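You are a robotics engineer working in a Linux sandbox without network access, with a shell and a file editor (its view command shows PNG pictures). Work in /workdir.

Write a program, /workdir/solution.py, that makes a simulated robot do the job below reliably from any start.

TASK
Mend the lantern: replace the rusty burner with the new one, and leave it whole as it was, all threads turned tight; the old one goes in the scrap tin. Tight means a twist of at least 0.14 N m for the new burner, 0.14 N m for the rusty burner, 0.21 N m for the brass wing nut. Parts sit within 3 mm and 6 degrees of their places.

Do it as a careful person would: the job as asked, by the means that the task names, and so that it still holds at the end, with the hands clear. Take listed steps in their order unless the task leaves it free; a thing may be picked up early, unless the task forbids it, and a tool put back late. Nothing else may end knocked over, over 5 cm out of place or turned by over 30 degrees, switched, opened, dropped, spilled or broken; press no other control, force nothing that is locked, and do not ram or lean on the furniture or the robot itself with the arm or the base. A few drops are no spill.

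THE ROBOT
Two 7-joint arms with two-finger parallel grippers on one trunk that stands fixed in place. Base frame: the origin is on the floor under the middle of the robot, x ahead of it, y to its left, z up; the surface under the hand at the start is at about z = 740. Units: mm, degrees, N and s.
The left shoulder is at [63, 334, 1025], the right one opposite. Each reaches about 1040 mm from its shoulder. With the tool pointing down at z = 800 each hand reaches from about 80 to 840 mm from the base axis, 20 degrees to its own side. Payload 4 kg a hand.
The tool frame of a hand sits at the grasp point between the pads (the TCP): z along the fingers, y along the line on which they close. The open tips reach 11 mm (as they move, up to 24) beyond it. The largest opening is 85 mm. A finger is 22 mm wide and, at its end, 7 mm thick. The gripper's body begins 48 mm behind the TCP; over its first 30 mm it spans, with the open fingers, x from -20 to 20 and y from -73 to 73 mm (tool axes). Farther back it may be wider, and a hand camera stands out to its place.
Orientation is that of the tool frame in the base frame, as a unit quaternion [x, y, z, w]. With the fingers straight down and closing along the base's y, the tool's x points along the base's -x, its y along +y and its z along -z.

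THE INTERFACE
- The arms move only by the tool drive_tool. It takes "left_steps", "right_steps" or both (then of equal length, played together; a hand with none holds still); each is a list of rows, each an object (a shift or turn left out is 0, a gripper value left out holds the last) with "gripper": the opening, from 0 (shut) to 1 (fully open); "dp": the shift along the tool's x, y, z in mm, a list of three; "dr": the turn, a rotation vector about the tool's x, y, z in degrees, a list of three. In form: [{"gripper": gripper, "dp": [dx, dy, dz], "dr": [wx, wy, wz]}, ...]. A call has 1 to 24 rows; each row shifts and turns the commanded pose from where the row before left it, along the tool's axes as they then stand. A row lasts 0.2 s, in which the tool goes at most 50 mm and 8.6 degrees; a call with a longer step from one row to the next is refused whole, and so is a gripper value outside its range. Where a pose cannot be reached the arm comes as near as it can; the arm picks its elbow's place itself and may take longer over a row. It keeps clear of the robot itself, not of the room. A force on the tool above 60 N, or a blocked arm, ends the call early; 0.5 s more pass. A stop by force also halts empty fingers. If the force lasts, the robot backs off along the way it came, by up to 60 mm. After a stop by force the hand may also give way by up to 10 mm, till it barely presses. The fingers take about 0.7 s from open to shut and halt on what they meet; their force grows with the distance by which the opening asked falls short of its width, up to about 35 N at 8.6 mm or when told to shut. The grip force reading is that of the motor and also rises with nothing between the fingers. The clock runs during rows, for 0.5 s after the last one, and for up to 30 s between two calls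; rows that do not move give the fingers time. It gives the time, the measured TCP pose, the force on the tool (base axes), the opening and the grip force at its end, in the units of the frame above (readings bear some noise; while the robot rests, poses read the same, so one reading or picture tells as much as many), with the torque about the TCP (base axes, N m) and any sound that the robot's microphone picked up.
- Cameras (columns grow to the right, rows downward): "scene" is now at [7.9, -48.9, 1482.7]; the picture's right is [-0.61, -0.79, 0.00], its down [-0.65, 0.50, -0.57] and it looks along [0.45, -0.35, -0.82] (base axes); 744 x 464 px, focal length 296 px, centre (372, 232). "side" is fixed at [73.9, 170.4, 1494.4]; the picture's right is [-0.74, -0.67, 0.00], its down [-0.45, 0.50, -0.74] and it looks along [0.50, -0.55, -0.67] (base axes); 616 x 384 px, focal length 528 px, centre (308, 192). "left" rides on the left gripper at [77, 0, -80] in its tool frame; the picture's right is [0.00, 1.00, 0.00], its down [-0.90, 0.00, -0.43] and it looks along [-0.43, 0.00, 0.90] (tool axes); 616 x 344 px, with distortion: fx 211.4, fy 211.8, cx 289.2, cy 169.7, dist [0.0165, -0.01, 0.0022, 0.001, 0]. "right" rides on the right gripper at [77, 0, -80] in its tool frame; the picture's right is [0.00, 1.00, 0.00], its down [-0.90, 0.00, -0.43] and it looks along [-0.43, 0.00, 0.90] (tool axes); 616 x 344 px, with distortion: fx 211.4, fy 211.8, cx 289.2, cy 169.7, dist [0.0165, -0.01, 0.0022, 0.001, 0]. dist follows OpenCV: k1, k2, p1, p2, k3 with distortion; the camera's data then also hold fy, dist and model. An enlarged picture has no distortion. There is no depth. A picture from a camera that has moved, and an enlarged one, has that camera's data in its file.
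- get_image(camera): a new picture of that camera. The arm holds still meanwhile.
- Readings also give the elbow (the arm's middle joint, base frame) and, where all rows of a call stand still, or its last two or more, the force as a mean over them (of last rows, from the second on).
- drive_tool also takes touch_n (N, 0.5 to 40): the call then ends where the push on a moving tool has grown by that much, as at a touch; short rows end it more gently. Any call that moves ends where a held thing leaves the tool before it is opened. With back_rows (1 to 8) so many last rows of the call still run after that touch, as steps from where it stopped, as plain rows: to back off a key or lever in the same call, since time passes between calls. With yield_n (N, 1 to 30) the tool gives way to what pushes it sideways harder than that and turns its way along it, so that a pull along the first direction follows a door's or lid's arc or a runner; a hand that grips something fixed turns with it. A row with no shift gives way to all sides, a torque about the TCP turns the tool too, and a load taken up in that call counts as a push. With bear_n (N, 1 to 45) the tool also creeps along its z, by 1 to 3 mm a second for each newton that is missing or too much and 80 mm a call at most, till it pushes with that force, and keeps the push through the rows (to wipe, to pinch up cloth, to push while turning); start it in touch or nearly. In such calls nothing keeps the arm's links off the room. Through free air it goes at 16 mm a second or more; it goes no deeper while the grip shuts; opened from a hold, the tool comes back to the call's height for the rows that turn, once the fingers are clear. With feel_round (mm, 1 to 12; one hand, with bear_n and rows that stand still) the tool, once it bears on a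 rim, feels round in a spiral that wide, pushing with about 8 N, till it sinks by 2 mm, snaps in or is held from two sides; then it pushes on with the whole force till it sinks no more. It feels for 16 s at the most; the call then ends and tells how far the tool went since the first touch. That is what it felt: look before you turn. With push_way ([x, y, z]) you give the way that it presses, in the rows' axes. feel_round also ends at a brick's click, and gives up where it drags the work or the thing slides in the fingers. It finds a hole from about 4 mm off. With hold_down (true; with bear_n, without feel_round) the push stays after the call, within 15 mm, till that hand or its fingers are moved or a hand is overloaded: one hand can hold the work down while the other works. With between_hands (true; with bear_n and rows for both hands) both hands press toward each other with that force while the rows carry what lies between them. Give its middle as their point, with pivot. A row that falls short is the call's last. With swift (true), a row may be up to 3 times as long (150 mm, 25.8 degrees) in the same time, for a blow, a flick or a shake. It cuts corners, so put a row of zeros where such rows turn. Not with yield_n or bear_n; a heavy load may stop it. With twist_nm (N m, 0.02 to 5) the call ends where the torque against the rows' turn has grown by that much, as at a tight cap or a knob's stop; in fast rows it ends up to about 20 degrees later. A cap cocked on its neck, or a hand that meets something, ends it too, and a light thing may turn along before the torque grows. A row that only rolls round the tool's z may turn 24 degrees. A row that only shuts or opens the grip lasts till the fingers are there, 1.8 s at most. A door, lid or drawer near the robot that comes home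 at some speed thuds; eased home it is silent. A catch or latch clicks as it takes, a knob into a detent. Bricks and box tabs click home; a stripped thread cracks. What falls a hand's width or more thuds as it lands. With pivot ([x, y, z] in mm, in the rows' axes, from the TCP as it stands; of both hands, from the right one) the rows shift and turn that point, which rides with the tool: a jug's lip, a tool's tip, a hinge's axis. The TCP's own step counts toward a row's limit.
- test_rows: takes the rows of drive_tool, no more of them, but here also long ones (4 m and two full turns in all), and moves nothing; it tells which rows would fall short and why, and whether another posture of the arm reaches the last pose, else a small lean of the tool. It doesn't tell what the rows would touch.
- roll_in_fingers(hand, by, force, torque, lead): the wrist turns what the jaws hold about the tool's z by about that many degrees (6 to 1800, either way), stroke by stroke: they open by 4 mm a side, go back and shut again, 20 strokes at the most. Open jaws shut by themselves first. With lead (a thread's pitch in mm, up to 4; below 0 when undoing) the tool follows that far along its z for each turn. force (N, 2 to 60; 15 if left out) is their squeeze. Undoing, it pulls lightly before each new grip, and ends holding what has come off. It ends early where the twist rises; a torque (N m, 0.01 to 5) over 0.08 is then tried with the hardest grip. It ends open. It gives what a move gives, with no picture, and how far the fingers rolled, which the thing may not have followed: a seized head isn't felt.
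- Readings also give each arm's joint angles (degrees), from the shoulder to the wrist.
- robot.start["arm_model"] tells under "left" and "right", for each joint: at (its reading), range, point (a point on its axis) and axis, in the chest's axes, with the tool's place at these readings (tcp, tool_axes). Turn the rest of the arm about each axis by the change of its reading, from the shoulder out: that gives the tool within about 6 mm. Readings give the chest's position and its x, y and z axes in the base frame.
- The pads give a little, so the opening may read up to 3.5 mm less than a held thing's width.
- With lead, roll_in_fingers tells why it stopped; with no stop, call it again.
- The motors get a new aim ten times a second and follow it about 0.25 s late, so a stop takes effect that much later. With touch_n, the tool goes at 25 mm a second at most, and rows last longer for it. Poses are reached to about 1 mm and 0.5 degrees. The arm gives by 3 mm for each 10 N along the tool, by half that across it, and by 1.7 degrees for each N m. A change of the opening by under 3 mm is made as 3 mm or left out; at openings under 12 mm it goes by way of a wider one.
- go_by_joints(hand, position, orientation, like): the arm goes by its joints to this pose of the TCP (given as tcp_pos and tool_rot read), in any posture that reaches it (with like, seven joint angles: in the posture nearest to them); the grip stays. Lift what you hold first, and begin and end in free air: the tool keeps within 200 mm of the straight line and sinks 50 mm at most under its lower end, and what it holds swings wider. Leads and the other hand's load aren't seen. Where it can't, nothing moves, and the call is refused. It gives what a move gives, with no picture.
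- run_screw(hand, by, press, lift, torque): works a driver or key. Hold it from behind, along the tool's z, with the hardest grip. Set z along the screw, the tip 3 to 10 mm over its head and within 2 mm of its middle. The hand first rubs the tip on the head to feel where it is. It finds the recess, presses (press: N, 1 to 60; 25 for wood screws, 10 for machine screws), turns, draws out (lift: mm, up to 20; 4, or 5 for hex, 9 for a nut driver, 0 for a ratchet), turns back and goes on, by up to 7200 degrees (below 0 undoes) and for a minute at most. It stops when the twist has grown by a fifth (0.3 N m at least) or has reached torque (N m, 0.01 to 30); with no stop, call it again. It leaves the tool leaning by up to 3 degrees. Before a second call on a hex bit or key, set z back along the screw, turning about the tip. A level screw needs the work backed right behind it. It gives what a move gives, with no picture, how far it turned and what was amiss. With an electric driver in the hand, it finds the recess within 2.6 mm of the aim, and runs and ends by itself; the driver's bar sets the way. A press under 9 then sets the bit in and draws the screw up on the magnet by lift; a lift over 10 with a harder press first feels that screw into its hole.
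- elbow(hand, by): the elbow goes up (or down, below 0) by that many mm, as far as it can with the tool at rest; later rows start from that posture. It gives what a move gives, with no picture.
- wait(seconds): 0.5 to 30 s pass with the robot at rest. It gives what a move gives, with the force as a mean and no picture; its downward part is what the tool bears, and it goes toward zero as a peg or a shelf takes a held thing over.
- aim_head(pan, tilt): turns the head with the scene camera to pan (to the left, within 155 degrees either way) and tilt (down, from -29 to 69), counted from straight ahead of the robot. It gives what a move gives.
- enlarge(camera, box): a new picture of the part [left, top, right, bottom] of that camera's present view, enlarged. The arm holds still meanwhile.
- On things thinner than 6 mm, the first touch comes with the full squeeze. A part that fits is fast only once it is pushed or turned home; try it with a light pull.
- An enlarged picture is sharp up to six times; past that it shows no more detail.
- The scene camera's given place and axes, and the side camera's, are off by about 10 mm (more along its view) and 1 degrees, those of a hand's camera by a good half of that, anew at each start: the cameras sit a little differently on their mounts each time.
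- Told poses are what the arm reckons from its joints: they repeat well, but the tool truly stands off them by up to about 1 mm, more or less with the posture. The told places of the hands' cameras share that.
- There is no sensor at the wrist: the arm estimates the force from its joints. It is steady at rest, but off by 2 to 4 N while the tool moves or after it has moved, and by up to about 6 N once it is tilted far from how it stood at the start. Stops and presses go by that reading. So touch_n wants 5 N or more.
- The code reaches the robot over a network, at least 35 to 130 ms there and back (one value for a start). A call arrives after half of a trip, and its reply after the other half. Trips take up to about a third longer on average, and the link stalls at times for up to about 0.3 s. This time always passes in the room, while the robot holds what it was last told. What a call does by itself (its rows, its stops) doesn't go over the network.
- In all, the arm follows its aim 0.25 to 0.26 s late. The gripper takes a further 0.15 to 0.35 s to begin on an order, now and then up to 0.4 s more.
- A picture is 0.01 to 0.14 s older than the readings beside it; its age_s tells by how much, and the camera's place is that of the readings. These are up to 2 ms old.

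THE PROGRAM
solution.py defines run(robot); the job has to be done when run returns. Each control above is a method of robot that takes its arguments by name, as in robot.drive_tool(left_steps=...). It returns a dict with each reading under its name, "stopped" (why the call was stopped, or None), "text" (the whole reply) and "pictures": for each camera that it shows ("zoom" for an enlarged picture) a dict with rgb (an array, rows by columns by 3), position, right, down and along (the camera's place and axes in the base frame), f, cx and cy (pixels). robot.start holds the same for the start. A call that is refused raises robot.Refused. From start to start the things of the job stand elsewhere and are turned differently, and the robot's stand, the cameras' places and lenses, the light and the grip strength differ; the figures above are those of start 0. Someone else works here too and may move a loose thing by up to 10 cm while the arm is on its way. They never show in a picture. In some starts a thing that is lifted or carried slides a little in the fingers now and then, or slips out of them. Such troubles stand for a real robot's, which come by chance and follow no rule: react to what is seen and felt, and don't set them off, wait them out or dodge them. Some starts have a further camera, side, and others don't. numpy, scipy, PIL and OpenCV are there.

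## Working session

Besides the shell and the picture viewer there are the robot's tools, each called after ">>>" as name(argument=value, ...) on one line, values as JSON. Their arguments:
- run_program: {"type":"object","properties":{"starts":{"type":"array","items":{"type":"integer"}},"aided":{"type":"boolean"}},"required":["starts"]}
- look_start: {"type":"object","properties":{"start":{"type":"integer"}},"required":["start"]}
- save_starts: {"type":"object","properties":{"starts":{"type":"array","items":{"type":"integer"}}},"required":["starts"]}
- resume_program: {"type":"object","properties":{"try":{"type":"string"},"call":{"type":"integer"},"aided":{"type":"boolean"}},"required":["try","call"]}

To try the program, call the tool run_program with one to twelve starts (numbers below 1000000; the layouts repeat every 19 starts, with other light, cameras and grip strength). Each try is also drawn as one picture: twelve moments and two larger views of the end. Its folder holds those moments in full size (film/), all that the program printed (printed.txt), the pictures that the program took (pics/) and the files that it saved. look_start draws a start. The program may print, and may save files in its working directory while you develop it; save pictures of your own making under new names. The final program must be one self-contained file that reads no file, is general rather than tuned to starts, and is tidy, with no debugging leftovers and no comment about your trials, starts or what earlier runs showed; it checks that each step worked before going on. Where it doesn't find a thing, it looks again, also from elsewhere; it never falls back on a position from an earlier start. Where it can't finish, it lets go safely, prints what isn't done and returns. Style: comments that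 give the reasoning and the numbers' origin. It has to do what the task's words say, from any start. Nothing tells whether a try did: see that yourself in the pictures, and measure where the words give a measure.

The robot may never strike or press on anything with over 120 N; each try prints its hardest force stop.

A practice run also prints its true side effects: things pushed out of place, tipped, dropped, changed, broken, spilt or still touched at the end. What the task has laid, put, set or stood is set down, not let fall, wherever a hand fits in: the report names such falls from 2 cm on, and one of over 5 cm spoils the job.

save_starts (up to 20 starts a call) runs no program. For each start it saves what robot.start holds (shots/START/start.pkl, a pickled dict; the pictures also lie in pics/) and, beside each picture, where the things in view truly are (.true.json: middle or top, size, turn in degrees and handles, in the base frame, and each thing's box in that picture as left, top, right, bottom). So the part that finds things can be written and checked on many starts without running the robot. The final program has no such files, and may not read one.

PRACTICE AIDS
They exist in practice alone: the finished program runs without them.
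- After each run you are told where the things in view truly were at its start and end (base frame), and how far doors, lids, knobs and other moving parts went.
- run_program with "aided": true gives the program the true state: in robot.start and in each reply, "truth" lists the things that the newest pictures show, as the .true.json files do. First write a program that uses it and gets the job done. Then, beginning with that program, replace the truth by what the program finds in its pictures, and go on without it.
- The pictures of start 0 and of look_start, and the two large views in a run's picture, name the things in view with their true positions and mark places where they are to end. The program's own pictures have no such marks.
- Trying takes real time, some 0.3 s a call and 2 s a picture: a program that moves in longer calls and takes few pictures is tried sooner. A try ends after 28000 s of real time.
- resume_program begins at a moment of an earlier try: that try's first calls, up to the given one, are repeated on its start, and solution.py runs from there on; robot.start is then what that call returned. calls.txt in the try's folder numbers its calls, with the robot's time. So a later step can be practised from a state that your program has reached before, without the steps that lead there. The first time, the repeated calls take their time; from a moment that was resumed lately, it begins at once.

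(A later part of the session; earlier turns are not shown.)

```bash
cd /workdir; cat src/c_3scene.py src/c_4eye.py
```

```text
# ---------------------------------------------------------------- what is where

@dataclass(frozen=True)
class Thread:
    pitch: float              # mm a turn
    run: float                # degrees from its mouth to tight
    low: float                # the wrist's strokes lie between these bearings, counted from the posts' line
    high: float
    lift: float               # how far the open fingers rise to swing back
    hold: float               # the left hand presses on the tank this far from its middle meanwhile

    def level(self, engaged):
        """How far over the seat the hand works at so many degrees screwed in.

        On a burner it stays at the mouth's height: any lower, its camera would sweep into the studs.
        """
        return self.pitch / 360 * (self.run - np.clip(engaged, 0, self.run) * (self.lift > 0))


@dataclass(frozen=True)
class Part:
    """Sizes in mm, heights from the part's own foot; measured in pictures and by the grip."""
    label: str
    shape: str
    radius: float
    height: float
    grip: float               # the TCP's height when it is gripped from above
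    pads: float               # the height at which the pads then bear
    width: float              # what the shut grip reads
    opening: float
    seat: tuple = (0, 0, 0)   # its foot in the lantern's axes: x along the posts, z from the bench
    hover: float = 0.0        # this far over its seat it hangs free
    spot: tuple = (0, 0)      # where it is best parked, from the lantern's place of work
    thread: Thread = None

    @property
    def round(self):
        return self.shape in ("globe", "cup", "burner", "rusty")


@dataclass(frozen=True)
class Fall:
    """How a shape can lie on the bench when it has toppled, and where it is pinched to stand it up."""
    rests: list               # tilt about its x, and roll about its own axis: the sides of its hull that it is steady on
    pinch: float              # from its foot
    width: float              # along its x, there


WING_NUT = Thread(0.8, 2200, -30, 150, 23, 42)   # half turns, so that the fingers come down beside the wings again
BURNER = Thread(2.0, 920, -55, 52, 0, 47)        # farther round, the fingers would meet the posts
PARTS = {
    "near nut": Part("near wing nut", "nut", 16, 20, 26.5, 6, 13.4, 23, (-60, 0, 146), 21, (-165, 30), WING_NUT),
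    "far nut": Part("far wing nut", "nut", 16, 20, 26.5, 6, 13.4, 23, (60, 0, 146), 21, (-165, -80), WING_NUT),
    "hood": Part("hood", "hood", 31, 74, 49, 39.6, 36.7, 55, (0, 0, 136), 22, (-150, -440)),
    "globe": Part("globe", "globe", 28, 82, 56, 36, 55.9, 68, (0, 0, 61), 26, (-70, -170)),
    "cup": Part("globe cup", "cup", 27, 13, 24, 7, 53.5, 66, (0, 0, 59), 28, (-160, -310)),
    "rusty": Part("rusty burner", "rusty", 17, 38, 28, 10, 33.8, 42, (0, 0, 43), 16, (-160, -200), BURNER),
    "new": Part("new burner", "burner", 17, 38, 28, 10, 33.8, 42, (0, 0, 43), 16, (-160, -200), BURNER),
    "lantern": Part("lantern", "lantern", 72, 210, 187, 175.6, 36.7, 62),
    "tin": Part("scrap tin", "tin", 82, 35, 90, 0, 40, 60),                       # only looked at, from this height
}
NUTS = ("near nut", "far nut")
FALLS = {"nut": Fall([(180, 0), (117, 0), (90, 20), (90, -20)], 14.3, 29),
         "burner": Fall([(121, 0), (90, 0)], 7, 34), "rusty": Fall([(121, 0), (90, 0)], 7, 34),
         "hood": Fall([(114, 10), (114, -10)], 39.6, 37), "globe": Fall([(96, 0)], 36, 56), "cup": Fall([(180, 0)], 10, 54)}
STANDING = (0, 0)
TIN_FLOOR = 4.0
SLIDE = 12.0                  # how far a part can slide down between the pads with the grip reading the same


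def outline(name):
    """A thing as upright cylinders: x, y, radius and top, in its own axes."""
    if name == "lantern":
        return [(0, 0, 72, 30), (0, 0, 55, 40), (60, 0, 8, 159), (-60, 0, 8, 159)]
    if name == "hood":
        return [(0, 0, 31, 26), (0, 0, 19, 41), (0, 0, 15, 74)] + [(x, 0, 16, 10) for x in (-60, -40, 40, 60)]
    if name == "tin":
        return [(x, y, 24, 35) for x in (-48, -16, 16, 48) for y in (-33, 0, 33)]
    return [(0, 0, PARTS[name].radius, PARTS[name].height)]


def placed(cylinders, pose):
    cylinders = np.array(cylinders, float)
    tops = apply(pose, cylinders[:, [0, 1, 3]])
    return np.column_stack([tops[:, :2], cylinders[:, 2], tops[:, 2]])


def corners(name):
    """Points all over a thing, in its own axes."""
    return np.unique(np.vstack([solid.grid.reshape(-1, 3) for solid in SHAPES[PARTS[name].shape]]).round(1), axis=0)


def lying(name, tilt, roll):
    """A thing's pose over the middle of the patch of bench that it covers."""
    turn = frame(turn=(tilt, 0, 0)) @ frame(turn=(0, 0, roll))
    points = apply(turn, corners(name))
    low, high = points.min(axis=0), points.max(axis=0)
    return shifted(turn, *-(low + high)[:2] / 2, -low[2])


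def gaps(points, cylinders):
    """Level and upright gaps between each point and each cylinder."""
    level = np.hypot(points[:, None, 0] - cylinders[:, 0], points[:, None, 1] - cylinders[:, 1]) - cylinders[:, 2]
    return level, points[:, None, 2] - cylinders[:, 3]


class Scene:
    """The two hands, and where each thing is believed to be: on the bench, on the lantern or in the right hand."""

    def __init__(self, robot):
        link = Link(robot)
        self.left, self.right = Hand(link, "left"), Hand(link, "right")
        self.at = {}                      # poses on the bench
        self.fitted = {name: frame(PARTS[name].seat) for name in (*NUTS, "hood", "globe", "cup", "rusty")}
        self.load, self.in_hand = None, None          # the part in the right hand, and its pose in the tool's axes
        self.hold = None                  # the left hand's pose while it holds the lantern down

    @property
    def posts(self):
        return heading_of(self.at["lantern"])

    @property
    def sag(self):
        """How far the load may hang below where it is believed to be. A narrower grip has caught it again higher up."""
        part = PARTS[self.load]
        return SLIDE + (part.height - part.pads) * (part.width - self.right.width > 2.5)

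    def pose_of(self, name):
        if name == self.load:
            return self.right.pose @ self.in_hand
        return self.pose_of("lantern") @ self.fitted[name] if name in self.fitted else self.at[name]

    def seat_of(self, name):
        return self.at["lantern"] @ frame(PARTS[name].seat)

    def ground(self, point):
        in_tin = "tin" in self.at and np.all(abs(apply(np.linalg.inv(self.at["tin"]), point)[:2]) < (62, 47))
        return BENCH + TIN_FLOOR * in_tin

    def forget(self, name):
        self.at.pop(name, None)
        self.fitted.pop(name, None)

    def members(self, name):
        """What counts as the thing in a picture. The hood and the nuts hide the lantern's posts and stand in for them."""
        return [name] + [other for other in ("hood", *NUTS) if name == "lantern" and other in self.fitted]

    def shape_of(self, name):
        return SHAPES[PARTS[name].shape] + [solid for other in self.members(name)[1:]
                                            for solid in posed(SHAPES[PARTS[other].shape], self.fitted[other])]

    def solids(self, but):
        """All that may hide the thing named from the right hand's camera, except that hand itself."""
        names = {*self.at, self.load} - {None}
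        names = (names | set(self.fitted) if "lantern" in names else names) - set(self.members(but))
        forearm = lathe("dark", (0, -450), (70, -450), (70, -75), (0, -75), sides=12)
        return posed([*fingers(self.left.width), forearm], self.left.pose) \
            + [solid for name in sorted(names) for solid in posed(SHAPES[PARTS[name].shape], self.pose_of(name))]

    def leeway(self, points, but=None):
        """How near these points come to any known thing."""
        return np.min(np.maximum(*gaps(points, self.obstacles(but))), initial=99)

    def obstacles(self, but=None):
        names = [name for name in self.at if name != but]
        if "lantern" in names:
            names += [name for name in self.fitted if name != but]
        found = [placed(outline(name), self.pose_of(name)) for name in names]
        if self.hold is not None:         # the upper side of the leaning left hand, from its tips to its wrist
            found.append(placed([(-11, 0, 12, 14), (-14, 0, 22, -12), (-16, 0, 35, -36), (-54, 0, 45, -85),
                                 (-54, 0, 55, -125), (-55, 0, 55, -200), (-70, 0, 70, -300)], self.hold))
        return np.vstack(found) if found else np.zeros((0, 4))


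# ---------------------------------------------------------------- the eye

# The patch that each shape makes on the bench: its colours, radius and height.
PATCHES = {"lantern": (["blue"], 62, 30), "hood": (["blue"], 27, 15), "tin": (["red"], 48, 20),
           "globe": (["glass", "steel"], 24, 35), "cup": (["glass", "steel"], 24, 6),
           "burner": (["brass"], 15, 15), "rusty": (["rust"], 15, 15), "nut": (["brass"], 8, 9)}
# An outline in its true place rates 0.45 or more and 0.3 at most beside it, so 0.35 tells which; but for these.
LEAST = {"globe": 0.26, "cup": 0.31, "lantern": 0.42}
CELL = 3.0                    # the map of the bench covers all that the right arm can reach
MAP = np.stack(np.meshgrid(np.arange(100, 1000, CELL), np.arange(-900, 400, CELL), BENCH, indexing="ij"), -1)[:, :, 0]


def camera_pose(picture):
    pose = frame(picture["position"])
    pose[:3, :3] = Rotation.from_matrix(np.column_stack([picture[key] for key in ("right", "down", "along")])).as_matrix()
    return pose


def disc(radius):
    return cv2.getStructuringElement(cv2.MORPH_ELLIPSE, (2 * round(radius / CELL) + 1,) * 2)


def within(values, radius):
    """For each cell of the map, the sum of the values within a radius."""
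    return cv2.filter2D(values.astype(np.float32), -1, disc(radius).astype(np.float32))


def clearance(cells):
    """For each cell of the map, how far it is to the nearest one that isn't among these."""
    return CELL * ndimage.distance_transform_edt(np.pad(cells, 1))[1:-1, 1:-1]


def mapped(view, mask, height=0.0):
    """A picture's mask on the map: what each cell shows at that height."""
    cells = MAP + height * UP
    pixels = view.project(cells)
    columns, rows = np.int32(pixels.round().clip(0, view.size - 1)).transpose(2, 0, 1)
    return mask[rows, columns] & view.shows(pixels) & (view.local(cells)[..., 2] > 30)


def all_ways(name, pose, span=90):
    """The pose at headings up to `span` either way; the lantern, the hood, the nuts and the tin repeat by half turns."""
    return [spun(pose, turn) for turn in ([0] if PARTS[name].round else range(-span, span + 1, 6 if name in NUTS else 15))]


class Eye:
    """The right hand's camera. It sees a held part and its seat from one place, so its errors cancel."""

    def __init__(self, scene):
        self.scene, self.hand = scene, scene.right
        self.lens = self.hand.link.robot.start["pictures"]["right"]
        self.told = between(self.hand.pose, camera_pose(self.lens))
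        self.mount = self.told            # the camera's pose in the tool's axes
        self.wood = np.zeros(2)           # the bench's tint
        self.bare = self.clear = None     # maps: where bare bench shows, and how far round each cell

    def look(self, solids=(), margin=6.0):
        """An enlarged picture of the place of these solids, or of all that is in sight."""
        size = np.array(self.lens["rgb"].shape[1::-1])
        low, high = np.zeros(2), size
        if solids:
            local = apply(np.linalg.inv(self.hand.pose @ self.mount), np.vstack([s.grid.reshape(-1, 3) for s in solids]))
            depth = np.maximum(local[:, 2:], 20)
            pixels = self.lens["f"] * local[:, :2] / depth + (self.lens["cx"], self.lens["cy"])
            slack = 5 + self.lens["f"] * margin / depth
            low, high = np.clip((pixels - slack).min(axis=0), 0, size - 20), np.clip((pixels + slack).max(axis=0), 20, size)
        picture = self.hand.link.call("enlarge", camera="right", box=[int(v) for v in (*low, *high)])["pictures"]["zoom"]
        tool = camera_pose(picture) @ np.linalg.inv(self.told)      # the camera's axes are told more finely than the
        tool[:3, 3] = self.hand.pose[:3, 3]                         # tool's, but the moves go by the tool's position
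        return View(picture, tool, self.hand.width)

    def ready(self, views, name):
        """Brings pictures up to date with the camera's mount and with the known things that may hide the one named."""
        screens = self.scene.solids(but=name)
        for view in views:
            view.pose, view.screens = view.tool @ self.mount, screens + posed(fingers(view.opening), view.tool)
        return views

    # ------------------------------------------------------------ the bench as a whole

    def map_bench(self, views):
        """Bare bench is what shows as wood in any picture. A cell that no picture shows is like the nearest shown one."""
        self.ready(views, None)
        middle = MAP[(abs(MAP[..., 0] - 520) < 200) & (abs(MAP[..., 1] + 250) < 400)]
        tints = [view.tint[tuple(np.int32(pixels[view.shows(pixels)]).T[::-1])]
                 for view in views for pixels in [view.project(middle)]]
        self.wood = np.median(np.vstack(tints), axis=0)
        bare = np.any([mapped(view, np.linalg.norm(view.tint - self.wood, axis=2) < 0.085) for view in views], axis=0)
        shown = bare | np.any([mapped(view, view.unscreened(8)) for view in views], axis=0)
        bare = bare[tuple(ndimage.distance_transform_edt(~shown, return_distances=False, return_indices=True))]
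        self.bare = cv2.morphologyEx(np.uint8(bare), cv2.MORPH_CLOSE, disc(9))      # shuts the joints between the planks
        broad = CELL * ndimage.distance_transform_edt(clearance(self.bare) < 90) <= 90      # drops wood-coloured floor
        self.clear = clearance(broad)

    def room(self, points):
        """How far the bench is bare round each point, the job's own things aside."""
        cells = np.clip(np.round((points[..., :2] - MAP[0, 0, :2]) / CELL), 0, np.array(MAP.shape[:2]) - 1)
        return self.clear[tuple(cells.astype(int).T)]

    def lone(self, pose):
        """Whether a place is on free bench, or is at least a small island in it: not among other people's things."""
        ring = pose[:2, 3] + 55 * np.array([toward(angle) for angle in range(0, 360, 30)])
        return self.room(pose[:2, 3]) > 15 or self.room(ring).min() > 0

    def shun(self, point):
        """Marks a place where something unseen was in the way."""
        self.clear = np.minimum(self.clear, np.linalg.norm(MAP[..., :2] - point, axis=2))

    def patches(self, views, shape):
        """Places, the likeliest first, where the pictures show the shape's colour and size, with bench round it."""
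        colours, radius, height = PATCHES[shape]
        seen = hits = 0
        for view in views:                # a part can also lie on the blue tank or in the red tin
            hit = view.coloured(colours, self.wood) & view.unscreened(2, but={"blue", "red"} - set(colours))
            seen, hits = seen + mapped(view, hit | view.unscreened(2), height), hits + mapped(view, hit, height)

        def ring(values, inner, outer):
            return within(values, outer) - within(values, inner)

        worth = within(hits, radius) / (within(seen, radius) + 0.3 * disc(radius).sum())
        worth -= ring(hits, 1.5 * radius, 2.5 * radius) / (ring(seen, 1.5 * radius, 2.5 * radius) + 1)
        worth *= ring(self.bare, radius + 15, radius + 45) > 0.5 * ring(np.ones_like(self.bare), radius + 15, radius + 45)
        places = []
        while worth.max() > 0.2 and len(places) < 3:
            places.append(MAP[np.unravel_index(worth.argmax(), worth.shape)])
            worth[np.linalg.norm(MAP - places[-1], axis=2) < 2 * radius + 20] = 0
        return places

    def candidates(self, views, name):
        """Rough poses at which a thing may stand. From afar only the large things show their outline."""
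        solids = self.scene.shape_of(name)
        for place in self.patches(self.ready(views, name), PARTS[name].shape):
            pose = upright(place, z=self.scene.ground(place))
            if name in ("lantern", "tin"):
                fits = [align(view, solids, all_ways(name, pose), (12, 12, 0, 0, 0, 3))
                        for view in views if view.shows(view.project(place))]
                pose = max(fits, key=lambda fit: fit[1], default=[pose])[0]
            yield pose

    def calibrate(self, views):
        """Fits the lantern's pose and the camera's mount together. Tells whether all pictures then agree.

        The mount is told only to about 5 mm and half a degree. Its error turns with the wrist and the lantern
        doesn't, which tells the two apart.
        """
        solids, lantern = self.scene.shape_of("lantern"), self.scene.at["lantern"]
        for leeway in (12, 7):            # each picture alone sees the lantern shifted by the mount's error
            fits = [between(lantern, align(view, solids, [lantern], (leeway, leeway, 0, 0, 0, 2))[0])
                    for view in self.ready(views, "lantern")]
            shifts = [lantern[:3, :3] @ fit[:3, 3] @ view.pose[:3, :3] for fit, view in zip(fits, views)]
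            lantern = lantern @ frame(np.mean([fit[:3, 3] for fit in fits], axis=0), np.mean([turn_of(f) for f in fits], axis=0))
            self.mount = self.mount @ frame(-np.mean(shifts, axis=0))
        spread, total = np.array([50, 50, 0, 0, 0, 20, 4, 4, 4, 0.3, 0.3, 0.3]), np.zeros(12)
        total[6:9] = between(self.told, self.mount)[:3, 3]
        for reach in (10, 8, 8, 6, 6, 4, 4, 3, 3, 2, 2, 2):
            rates, found = [], []
            for view in self.ready(views, "lantern"):
                points, across = view.contour(posed(solids, lantern))
                if len(points) < 12:
                    return False
                rates.append(np.hstack([view.rates(points, across, lantern), -view.rates(points, across, view.pose)]))
                found.append(view.misses(points, across, reach))
            step = solve_step(np.vstack(rates), *np.hstack(found), reach, spread, total)
            total += step
            lantern, self.mount = lantern @ frame(step[:3], step[3:6]), self.mount @ frame(step[6:9], step[9:])
        self.scene.at["lantern"] = lantern
        if min(agreement(*pair) for pair in found) < 0.4:
            self.mount = self.told
            return False
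        return True

    # ------------------------------------------------------------ one thing from close by

    def fit(self, name, solids, guesses, spread, view=None, least=None):
        """The pose of the solids near one of the guesses, or None if they aren't there."""
        view = view or self.look(posed(solids, guesses[len(guesses) // 2]), 4 + 2.5 * spread[0] + 3 * (len(guesses) > 1))
        pose, rating = align(*self.ready([view], name), solids, guesses, spread)
        return pose if rating > (least or LEAST.get(name, 0.35)) else None

    def on_bench(self, name, rough=False):
        """Measures a thing that stands on the bench. Tells whether it is there."""
        pose, part = self.scene.at[name], PARTS[name]
        guesses = all_ways(name, pose, 90 if rough or name in NUTS else 15)
        leeway = 6 if rough else 3
        pose = self.fit(name, self.scene.shape_of(name), guesses, (leeway, leeway, 0, 0, 0, 0 if part.round else 3))
        if pose is not None:
            self.scene.at[name] = pose
        return pose is not None

    def at_rest(self, name, place):
        """The place and the rest of a thing that stands or lies at about this place, in a list that is else empty."""
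        part, shape = PARTS[name], self.scene.shape_of(name)
        rests = FALLS[part.shape].rests if part.shape in FALLS else []
        view = self.ready([self.look(posed(shape, place), 20 + part.height / 3 * bool(rests))], name)[0]
        pose, rating = align(view, shape, all_ways(name, place), (6, 6, 0, 0, 0, 0 if part.round else 3))
        fits = [(rating + 0.03, pose, STANDING)]        # in doubt it stands
        for rest in rests:
            guesses = [spun(place, turn) for turn in range(0, 360, 10)]
            pose, rating = align(view, posed(shape, lying(name, *rest)), guesses, (6, 6, 0, 0, 0, 3))
            fits.append((rating, pose, rest))
        rating, pose, rest = max(fits, key=lambda fit: fit[0])
        return [(pose, rest)] if rating > LEAST.get(name, 0.35) + 0.03 else []

    def on_lantern(self, name):
        """Measures a part that sits on the lantern. Tells whether it is there."""
        scene, part = self.scene, PARTS[name]
        seat = scene.seat_of(name)
        spread = (1.2, 1.2, 2.5 if part.thread else 0, 0, 0, 0 if part.round else 3)
        pose = self.fit(name, SHAPES[part.shape], all_ways(name, seat) if part.shape == "nut" else [seat], spread)
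        if pose is not None:
            scene.fitted[name] = between(scene.at["lantern"], pose)
        return pose is not None

    def seat(self, name):
        """Where a held part has to go, measured from where the hand now is: the arm's error differs with its posture."""
        scene = self.scene
        lantern = self.fit("lantern", scene.shape_of("lantern"), [scene.at["lantern"]], (1, 1, 0, 0, 0, 0.2))
        if lantern is not None:
            scene.at["lantern"] = lantern
        seat = scene.seat_of(name)
        if name == "globe":               # the cup has 1 mm of play, and the hood wants the globe in the middle
            seat[:2, 3] = (seat[:2, 3] + scene.pose_of("cup")[:2, 3]) / 2
        elif name in NUTS:
            stud = posed([STUD], frame((0, 0, -PARTS[name].seat[2])))
            stud = self.fit("lantern", stud, [seat], (0.6, 0.6, 0, 0, 0, 0), least=0.31)
            seat = seat if stud is None else stud
        return seat

    def in_hand(self):
        """Measures the held part, which can slide between the pads and swing about them. Tells whether it is seen."""
        scene, name = self.scene, self.scene.load
        part = PARTS[name]
        pads = frame((0, 0, part.pads))
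        solids, believed = posed(SHAPES[part.shape], np.linalg.inv(pads)), self.hand.pose @ scene.in_hand @ pads
        view = self.look(posed(solids, believed) + posed(solids, shifted(believed, dz=-SLIDE)), 7)
        guesses = [shifted(view.tool @ scene.in_hand @ pads, dz=-slide) @ frame((0, y, 0))
                   for slide in (0, SLIDE / 2, SLIDE) for y in (0, -0.7, 0.7)]
        turns = {"hood": (4, 1.5, 1), "nut": (0, 0.3, 8)}.get(part.shape, (0.3, 0.3, 0))
        pose = self.fit(name, solids, guesses, (0.8, 0.4, 2.5, *turns), view)
        if pose is not None:
            scene.in_hand = between(view.tool, pose) @ np.linalg.inv(pads)
        return pose is not None

    def cup_rises(self, height):
        """Whether the cup is seen about this high over its seat, rather than on it."""
        cup = self.scene.pose_of("cup")
        view = self.ready([self.look(posed(SHAPES["cup"], shifted(cup, dz=height / 2)), 10)], "cup")[0]
        low, high = (align(view, SHAPES["cup"], [shifted(cup, dz=z)], (0.7, 0.7, z / 7, 0, 0, 0))[1] for z in (0, height))
        return high > low
```

```bash
cd /workdir; sed -n 1,420p src/d_job.py
```

```text
# ---------------------------------------------------------------- carrying things about

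WORK_PLACE = np.array([540.0, -140.0])   # both arms reach it with the elbows well bent
WORK_HEADING = -15.0                     # the posts' line there: the wrist's strokes stay in its range
HOLD_BEARING = 100.0                     # the left hand comes from its own side, between the posts
LEFT_TIP = frame((11, 0, 24))            # the corner of its shut fingers that presses, in its own axes
LEFT_REST = pointing_down((430, 260, 1080), HOLD_BEARING)
LOOKOUTS = [(480, -170), (450, -430), (430, 10), (600, -250)]       # each shows most of the bench
MARGIN = 15.0                            # kept round things in travel; the arm's lag cuts corners by less
TRIES = 6                                # for each step of the job
LEANS = (58, -38)                        # any farther, the gripper's box or its camera would near the bench


class Carrier(Scene):
    """The right hand's work on the bench: finding, picking up, travelling and setting down."""

    def __init__(self, robot):
        super().__init__(robot)
        self.eye = Eye(self)
        self.work = WORK_PLACE

    def route(self, bends, goal, spin, step, body, obstacles):
        """Poses by way of the bends to above the goal, lifted no more than the things on the way ask for."""
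        start = self.right.aim
        path = np.array([start[:2, 3], *bends, goal[:2, 3]])
        run = np.concatenate([[0], np.cumsum(np.linalg.norm(np.diff(path, axis=0), axis=1) + 1e-6)])
        count = max(math.ceil(run[-1] / step), len(line(start, goal, 1e9, spin)))
        lowest = min(start[2, 3], goal[2, 3])         # a load goes low, so that it can't fall far
        if not self.load and run[-1] > 30:            # an empty hand goes over any loose part, wherever it has been put
            lowest = max(start[2, 3], goal[2, 3], BENCH + 125)
        poses, needs = [], []
        for share in np.linspace(0, 1, count + 1):
            pose = blend(start, goal, share, spin)
            pose[:3, 3] = [*(np.interp(share * run[-1], run, path[:, i]) for i in (0, 1)), lowest]
            level, above = gaps(apply(pose, body), obstacles)
            poses.append(pose)
            needs.append(lowest + np.max(MARGIN - above[level < MARGIN], initial=0))
        needs = np.array([max(needs[max(i - 1, 0):i + 2]) for i in range(len(needs))])
        needs[0], needs[-1] = max(needs[0], start[2, 3]), max(needs[-1], goal[2, 3])
        heights = np.minimum(np.maximum.accumulate(needs), np.maximum.accumulate(needs[::-1])[::-1])
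        for pose, height in zip(poses, heights):
            pose[2, 3] = height
        return run[-1] * (1 + (heights.mean() - lowest) / 60) + 3 * (heights.max() - lowest), poses

    def travel(self, goal, opening=None):
        """Takes the right hand to a pose in free air, round or over what stands in the way."""
        hand = self.right
        spin, step = hand.spin_to(goal), 25.0 if self.load else 40.0
        body, obstacles, ways = hand_points(max(opening or 0, hand.width)), self.obstacles(), [[]]
        if self.load:
            body = np.vstack([body, apply(self.in_hand, corners(self.load)[::3]) + (0, 0, self.sag - SLIDE / 2)])
        if self.load and apart(hand.aim, goal) > 40:
            bends = [self.work + r * toward(WORK_HEADING + a) for r in (130, 220) for a in range(0, 360, 30)]
            ways += [[bend] for bend in bends if self.eye.room(bend) > 70]
        poses = min((self.route(way, goal, spin, step, body, obstacles) for way in ways), key=lambda r: r[0])[1]
        steps, last = [], hand.aim
        for pose in poses + [goal]:
            if not np.allclose(pose, last, atol=1e-3):
                steps += line(last, pose, step + 5, turn=8.4)
                last = pose
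        steep = min(tilt_of(hand.aim), tilt_of(goal)) < 150       # leaning the hand would swing the elbow far out
        high = [i + 1 for i, pose in enumerate(steps) if self.load and pose[2, 3] > goal[2, 3] + 25]
        halts = range(3, len(steps), 3) if steep else high[-1:]   # before a load comes down, the grip is checked
        for first, last in zip([0, *halts], [*halts, None]):
            if hand.play(steps[first:last] or [None], opening) and length(hand.read("wrist_force")) > 20:
                raise Trouble("the hand met something on its way")
            if steep:
                hand.lift_elbow()
        hand.arrive(goal)

    def strain(self, tool, opening, but=None):
        """How poor a low pose is for the right hand: infinite out of reach, large close to things.

        Nothing is known of the room beside the robot, so the arm had better point ahead, over the bench.
        """
        if not (self.right.reaches(tool) and self.right.reaches(shifted(tool, dz=55))):
            return math.inf
        points = apply(tool, hand_points(opening))
        clear = self.leeway(points, but)
        unknown = np.mean((self.eye.room(points) < 10) & (points[:, 2] < BENCH + 250))
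        aside = max(0, -self.right.outward(tool) - 30)
        return 20 * max(0, 18 - clear) + 300 * unknown + 10 * aside + abs(wrap(heading_of(tool) - WORK_HEADING)) / 6

    def grip_on(self, name, pose, bearing, lean=0.0):
        """The tool's pose for a part standing at `pose`; a leaning hand turns about the pads' lower end."""
        part = PARTS[name]
        pad = tip_depth(part.width) - 4
        point = pose[:3, 3] + UP * (part.grip - pad + abs(lean) / 6)
        return pointing_down(point, bearing, lean) @ frame((0, 0, -pad))

    def above(self, name, tool):
        """The pose over a grip, with the tips 10 mm clear of the part's top."""
        part = PARTS[name]
        return shifted(tool, dz=max(0, part.height - part.grip + tip_depth(part.opening) + 10))

    def choose_grip(self, name, pose, goal=None):
        """Bearing and lean for taking a part off the bench. The hand leans out only to reach far things."""
        part = PARTS[name]
        turns = (0, 180) if part.shape in ("nut", "hood") else range(0, 360, 15)

        def cost(choice):
            tool = self.grip_on(name, pose, *choice)
            then = 0 if goal is None else self.strain(goal @ between(pose, tool), part.opening, name)
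            return self.strain(tool, part.opening + 8, name) + then + 6 * abs(choice[1])

        best = min(((heading_of(pose) + turn, lean) for turn in turns for lean in (0, 8, -8, 16, -16, 25, -25)),
                   key=cost)
        if cost(best) == math.inf:
            raise Trouble(f"the {part.label} is out of reach")
        return best

    # ------------------------------------------------------------ the left hand steps aside

    def ease_off(self):
        """The press has taken the commanded pose 20 mm or so below the tool: up till it is gone, and a little more."""
        hand = self.left
        for _ in range(8):
            if hand.read("wrist_force")[2] < 7:
                break
            hand.rise(7, 4)
        hand.rise(5, 5)
        hand.aim = hand.pose

    def release_hold(self):
        hand = self.left
        if self.hold is not None:
            self.right.rise_to(BENCH + 240)
            self.ease_off()
            hand.move(shifted(hand.aim, *(100 * toward(HOLD_BEARING)), 100), 20)
            hand.move(LEFT_REST)
            hand.lift_elbow()
            self.hold = None

    # ------------------------------------------------------------ finding

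    def look_round(self, place, height=1100.0, solids=()):
        """Four pictures from over a place, a quarter turn of the wrist apart."""
        hand = self.right
        out = np.subtract(place, hand.shoulder[:2])
        place = hand.shoulder[:2] + out * min(1, 615 / length(out))
        first = 135 if hand.read("joint angles")[6] > 0 else -135
        views = []
        for i in range(4):
            if i:
                hand.roll(-first * 2 / 3)
            point = place + (-1) ** i * 25 * toward(azimuth(out) + 90)
            self.travel(pointing_down((*point, height), azimuth(out) + first * (1 - 2 * i / 3)), 85)
            views.append(self.eye.look(solids, 25))
        hand.lift_elbow()
        return views

    def sightings(self, name):
        """Places where a lost thing shows, first from here and then from elsewhere, each with how it rests there.

        The rest is None for a patch of its colour that is in no known pose: it may lean or lie on something.
        """
        hand = self.right
        hand.rise_to(BENCH + 200)
        self.travel(pointing_down(hand.aim[:3, 3], heading_of(hand.aim)), 85)
        for lookout in (None, *LOOKOUTS):
            views = [self.eye.look()] if lookout is None else self.look_round(lookout)
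            places = [pose for pose in self.eye.candidates(views, name) if name in ("lantern", "tin") or self.eye.lone(pose)]
            for place in places:
                with contextlib.suppress(Trouble):    # a patch that can't be reached is passed over
                    over = shifted(self.above(name, self.grip_on(name, place, *self.choose_grip(name, place))), dz=20)
                    while self.leeway(apply(over, np.vstack([hand_points(85), (0, 0, 20 + PARTS[name].height)]))) < 8:
                        over = shifted(over, dz=10)
                    self.travel(over)
                    yield from self.eye.at_rest(name, place)
            self.release_hold()           # the left hand may hide it, and is in the way of what follows
            if lookout and PARTS[name].shape in FALLS:
                yield from ((place, None) for place in places if self.eye.room(place[:2, 3]) > 15)

    def search(self, name):
        """Finds a thing that isn't where it was believed to be, and sees to it that it stands free."""
        heading = heading_of(self.at.get(name, np.eye(4)))
        self.forget(name)
        for _ in range(8):
            for place, rest in self.sightings(name):
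                if rest == STANDING and self.stands_free(name, place):
                    self.at[name] = facing(place, heading)
                    return
                if self.tend(name, place, rest):
                    break
            else:
                raise Stuck(f"the {PARTS[name].label} is not to be found")
        raise Stuck(f"the {PARTS[name].label} can't be stood up")

    def stands_free(self, name, pose):
        grip = self.grip_on(name, pose, *self.choose_grip(name, pose))
        return name in ("lantern", "tin") or self.leeway(apply(grip, hand_points(PARTS[name].opening + 8))) > 3

    def confirm(self, name):
        """Measures the thing under the hand. Tells whether it was there; if not, it has now been found elsewhere."""
        if self.eye.on_bench(name):
            return True
        self.search(name)
        return False

    # ------------------------------------------------------------ picking up and setting down

    def close_on(self, name, tool):
        """From above a part: down round it and shut. Tells whether the grip reads as it should."""
        hand, part = self.right, PARTS[name]
        hand.move(self.above(name, tool), 15)
        hand.trim()
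        blocked = hand.play(line(self.above(name, tool), tool, 5), touch_n=10)
        if not blocked and abs(hand.shut() - part.width) < 2.5:
            return True
        hand.open(part.opening)
        hand.move(self.above(name, tool), 10)
        return False

    def take(self, name, pose):
        """Notes that the part at `pose` is now in the fingers, which have drawn it to their middle."""
        tool = self.right.pose
        if name != "lantern":             # its y is counted along the fingers' line
            pose = spun(pose, heading_of(tool) - heading_of(pose))
        self.forget(name)
        self.load, self.in_hand = name, between(tool, pose)
        self.in_hand[1, 3] -= apply(self.in_hand, (0, 0, PARTS[name].pads))[1]
        self.right.holding = self.right.width

    def let_go(self, opening):
        self.load = None
        self.right.open(opening)

    def pick_up(self, name, goal=None):
        """Lifts a part off the bench. The last look is from just above it, since it may be moved meanwhile."""
        part = PARTS[name]
        self.right.lift_elbow()
        for _ in range(6):
            before = self.at[name]
            bearing, lean = self.choose_grip(name, before, goal)
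            self.travel(self.above(name, self.grip_on(name, before, bearing, lean)), part.opening + 8)
            if not self.confirm(name):
                continue
            pose = self.at[name]
            turned = wrap(heading_of(pose) - heading_of(before), 180) if part.shape in ("nut", "hood") else 0
            if abs(turned) < 15 and self.close_on(name, self.grip_on(name, pose, bearing + turned, lean)):
                self.take(name, pose)
                self.right.rise(SLIDE + 4, 5)
                return pose
        raise Trouble(f"could not grip the {part.label}")

    def spots_for(self, name, spacing):
        """Places on the bench, and how poor each is: the open hand wants room all round, and the arm easy reach."""
        need = 95 if name == "hood" else 65
        things = np.vstack([self.obstacles(), (*self.work, 90, 0)])
        spots = np.array([(x, y, 0) for x in range(300, 660, spacing) for y in range(-720, 60, spacing)], float)
        free = np.minimum(gaps(spots, things)[0].min(axis=1) - 12, self.eye.room(spots))
        reach = np.linalg.norm(spots[:, :2] - self.right.shoulder[:2], axis=1)
        far = (reach < 290) | (reach > 620) | (spots[:, 1] > self.work[1] + 50)
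        return spots[:, :2], 20 * np.maximum(0, need - free) + 1000 * far

    def heading_for(self, goal, but=None):
        """The goal for the load, turned as suits the hand best."""
        opening = PARTS[self.load].opening + 8
        return min((spun(goal, turn) for turn in range(0, 360, 15)),
                   key=lambda pose: self.strain(pose @ np.linalg.inv(self.in_hand), opening, but))

    def set_down(self, goal):
        """Carries the load to `goal`, lowers it till it touches, lets go and sees that it stands there."""
        hand, name = self.right, self.load
        self.travel(shifted(goal @ np.linalg.inv(self.in_hand), dz=self.sag + 4))
        doubt = 5 if name != "lantern" and self.sag == SLIDE and self.eye.in_hand() else self.sag + 4
        tool = goal @ np.linalg.inv(self.in_hand)
        hand.move(shifted(tool, dz=doubt + 1), 3)
        if not hand.move(shifted(tool, dz=-8), 2, touch_n=6) or hand.pose[2, 3] > tool[2, 3] + doubt:
            hand.move(shifted(tool, dz=self.sag + 9), 5)
            self.eye.shun(goal[:2, 3])
            raise Trouble(f"the {PARTS[name].label} does not come to rest")
        self.at[name] = upright(self.pose_of(name)[:2, 3], heading_of(self.pose_of(name)), goal[2, 3])
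        self.let_go(PARTS[name].opening + 4)
        hand.move(self.above(name, hand.aim), 15)
        self.confirm(name)

    def park(self):
        spots, costs = self.spots_for(self.load, 10)
        spot = spots[np.argmin(costs + np.linalg.norm(spots - self.work - PARTS[self.load].spot, axis=1))]
        self.set_down(self.heading_for(upright(spot, WORK_HEADING)))

    # ------------------------------------------------------------ toppled parts

    def pinch(self, name, place, rest, turn=90, lean=LEANS[0]):
        """The tool's pose for a lying part, with the pads' lowest edge or corner right under the pinched point."""
        fall = FALLS[PARTS[name].shape]
        point = apply(place @ lying(name, *rest), (0, 0, fall.pinch)) if turn % 180 == 90 else place[:3, 3] + 10 * UP
        point[2] = max(point[2] - 14, BENCH + 0.5)
        return pointing_down(point, heading_of(place) + turn, lean) @ frame((11 * (lean > 0), 0, -tip_depth(fall.width)))

    def lay_down(self):
        """Lowers the load, however it is held, straight down till it touches, and lets go."""
        hand = self.right
        if hand.holding:
            hand.rise(BENCH - 5 - apply(hand.aim, hand_points(hand.width))[:, 2].min(), 2, touch_n=6)
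        self.let_go(hand.width + 16)

    def tend(self, name, place, rest):
        """One go at a part that doesn't stand free. Tells whether it may now lie differently."""
        with contextlib.suppress(Trouble):
            if rest in (None, STANDING):
                return self.fetch(name, place, measured=bool(rest))
            if not (name in NUTS and rest[1] and self.press_wings(name, place)):
                self.turn_over(name, place, rest)
        return True

    def fetch(self, name, place, measured):
        """Grips a part any way it comes and lays it on free bench. Tells whether there was something to grip.

        Its height isn't known: looks from four sides cancel the error that this makes, and the tips feel their way down.
        """
        hand, part = self.right, PARTS[name]
        if not measured:
            seen = self.eye.candidates(self.look_round(place[:2, 3], 1000), name)
            place = next((pose for pose in seen if apart(pose, place) < 40), None)
            if place is None:
                return False
        opening = min(85, 2 * part.radius + 30)
        tools = [pointing_down(place[:3, 3], bearing, lean) @ frame((0, 0, -tip_depth(opening)))
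                 for bearing in range(0, 360, 15) for lean in (0, 15, -15, 30, -30)]
        tool = min(tools, key=lambda tool: self.strain(shifted(tool, dz=45), opening) + self.strain(tool, opening) / 3
                   + 3 * (180 - tilt_of(tool)))
        over = tool @ frame((0, 0, -part.height - 70))
        if self.leeway(apply(shifted(tool, dz=45), hand_points(opening))) < 0:
            return False
        self.travel(over, opening)
        hand.move(tool, 4, touch_n=6)
        hand.move(hand.aim @ frame((0, 0, tip_depth(opening) - tip_depth(part.width) - 1)), 4)   # the tips swing forward
        if hand.shut() < 1.5:
            hand.move(over, opening=opening)
            return False
        self.load, self.in_hand, hand.holding = name, frame((0, 0, part.height / 2 + 10), (180, 0, 0)), hand.width
        try:
            hand.move(over, 5)
            spots, costs = self.spots_for(name, 30)
            spot = spots[np.argmin(costs + np.linalg.norm(spots - place[:2, 3], axis=1) / 3)]
            self.travel(min((pointing_down((*spot, hand.aim[2, 3]), bearing) for bearing in range(0, 360, 30)),
                            key=lambda goal: self.strain(shifted(goal, dz=BENCH + 25 - goal[2, 3]), opening)))
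        finally:
            self.lay_down()
        return True

    def press_wings(self, name, place):
        """A nut on its side has one wing in the air and would flip in a pinch. The shut tips press both wings down,
        along the arc on which they swing about the barrel's edge. Tells whether there was room for that."""
        ways = [[place @ pointing_down((0, y, z + tip_depth(0)), turn) for y, z in ((-9, 25), (-9, 12), (-16, 4))]
                for turn in (0, 180)]
        over, high, low = min(ways, key=lambda way: self.strain(way[-1], 0))
        if self.strain(low, 0) > 200:
            return False
        self.travel(over, 0)
        self.right.play(line(over, high, 3) + line(high, low, 1.5), touch_n=8)
        return True

    def turn_over(self, name, place, rest):
        """Tips a lying part back by about a quarter turn, from one lean of the hand to the other.

        Let go near upright, it settles on its foot; one that was upside down comes to lie on its side. Where the
        leaning hand has no room, the part is only moved, as it lies, to where there is.
        """
        hand, part = self.right, PARTS[name]
        opening, lift = FALLS[part.shape].width + 16, part.radius + 10

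        def effort(tool):                 # a steep lean is easy only in the arm's own plane
            return self.strain(tool, opening) + abs(hand.wrist_angle(tool)) * (180 - tilt_of(tool)) / 25

        ways = [(90, LEANS[0])] + [(turn, 0) for turn in range(-90, 270, 30 if part.radius < 20 else 180)]
        turn, lean = min(ways, key=lambda way: effort(self.pinch(name, place, rest, *way))
                         + 150 * (not way[1]) + abs(wrap(way[0] - 90, 180)) + abs(wrap(way[0] - 90)) / 3)
        self.travel(shifted(self.pinch(name, place, rest, turn, lean), dz=2 * lift), opening)
        place = self.eye.fit(name, posed(SHAPES[part.shape], lying(name, *rest)), [place], (1.5, 1.5, 0, 0, 0, 2), least=0.25)
        if place is None:
            raise Trouble(f"the {part.label} has rolled on")
        tool = self.pinch(name, place, rest, turn, lean)
        hand.play(line(shifted(tool, dz=2 * lift), tool, 4), touch_n=8)
        if hand.shut() < 2:
            raise Trouble(f"no grip on the lying {part.label}")
        self.load, self.in_hand, hand.holding = name, between(hand.pose, place @ lying(name, *rest)), hand.width
        if lean:
            rest = (max(0, rest[0] - LEANS[0] + LEANS[1]), rest[1])
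        held, next_pinch = lying(name, *rest) @ np.linalg.inv(self.in_hand), between(place, self.pinch(name, place, rest))
        goals = [(upright(spot, heading), cost) for spot, cost in zip(*self.spots_for(name, 30)) if cost < 500
                 for heading in range(0, 360, 15)]
        try:
            hand.rise(lift, 5)
            goal = min(goals, key=lambda goal: goal[1] + apart(goal[0], place) / 10 + effort(goal[0] @ held)
                       + (rest[0] > 45 and min(effort(goal[0] @ next_pinch), 150 if lean else 1000)))[0]
            self.travel(shifted(goal @ held, dz=lift))
        finally:
            self.lay_down()


# ---------------------------------------------------------------- the job

class Job(Carrier):
    def __init__(self, robot):
        super().__init__(robot)
        self.home = None                  # where the lantern stood
        self.engaged = {name: PARTS[name].thread.run for name in (*NUTS, "rusty")}     # degrees screwed in

    # ------------------------------------------------------------ getting ready

    def survey(self):
        """Finds the lantern, sets the camera right by it, and then finds the rest."""
        self.left.unfold(LEFT_REST)
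        spot = pointing_down((*LOOKOUTS[0], 1100), 0)
        self.right.unfold(spun(spot, self.right.outward(spot) + math.copysign(135, self.right.read("joint angles")[6])))
        for lookout in LOOKOUTS:
            views = self.look_round(lookout)
            self.eye.map_bench(views)
            if any(self.calibrate_on(pose) for pose in self.eye.candidates(views, "lantern")):
                break
        else:
            raise Stuck("the lantern is not to be found")
        for name in ("tin", "new"):
            self.at[name] = next(self.eye.candidates(views, name), None)
            if self.at[name] is None:
```

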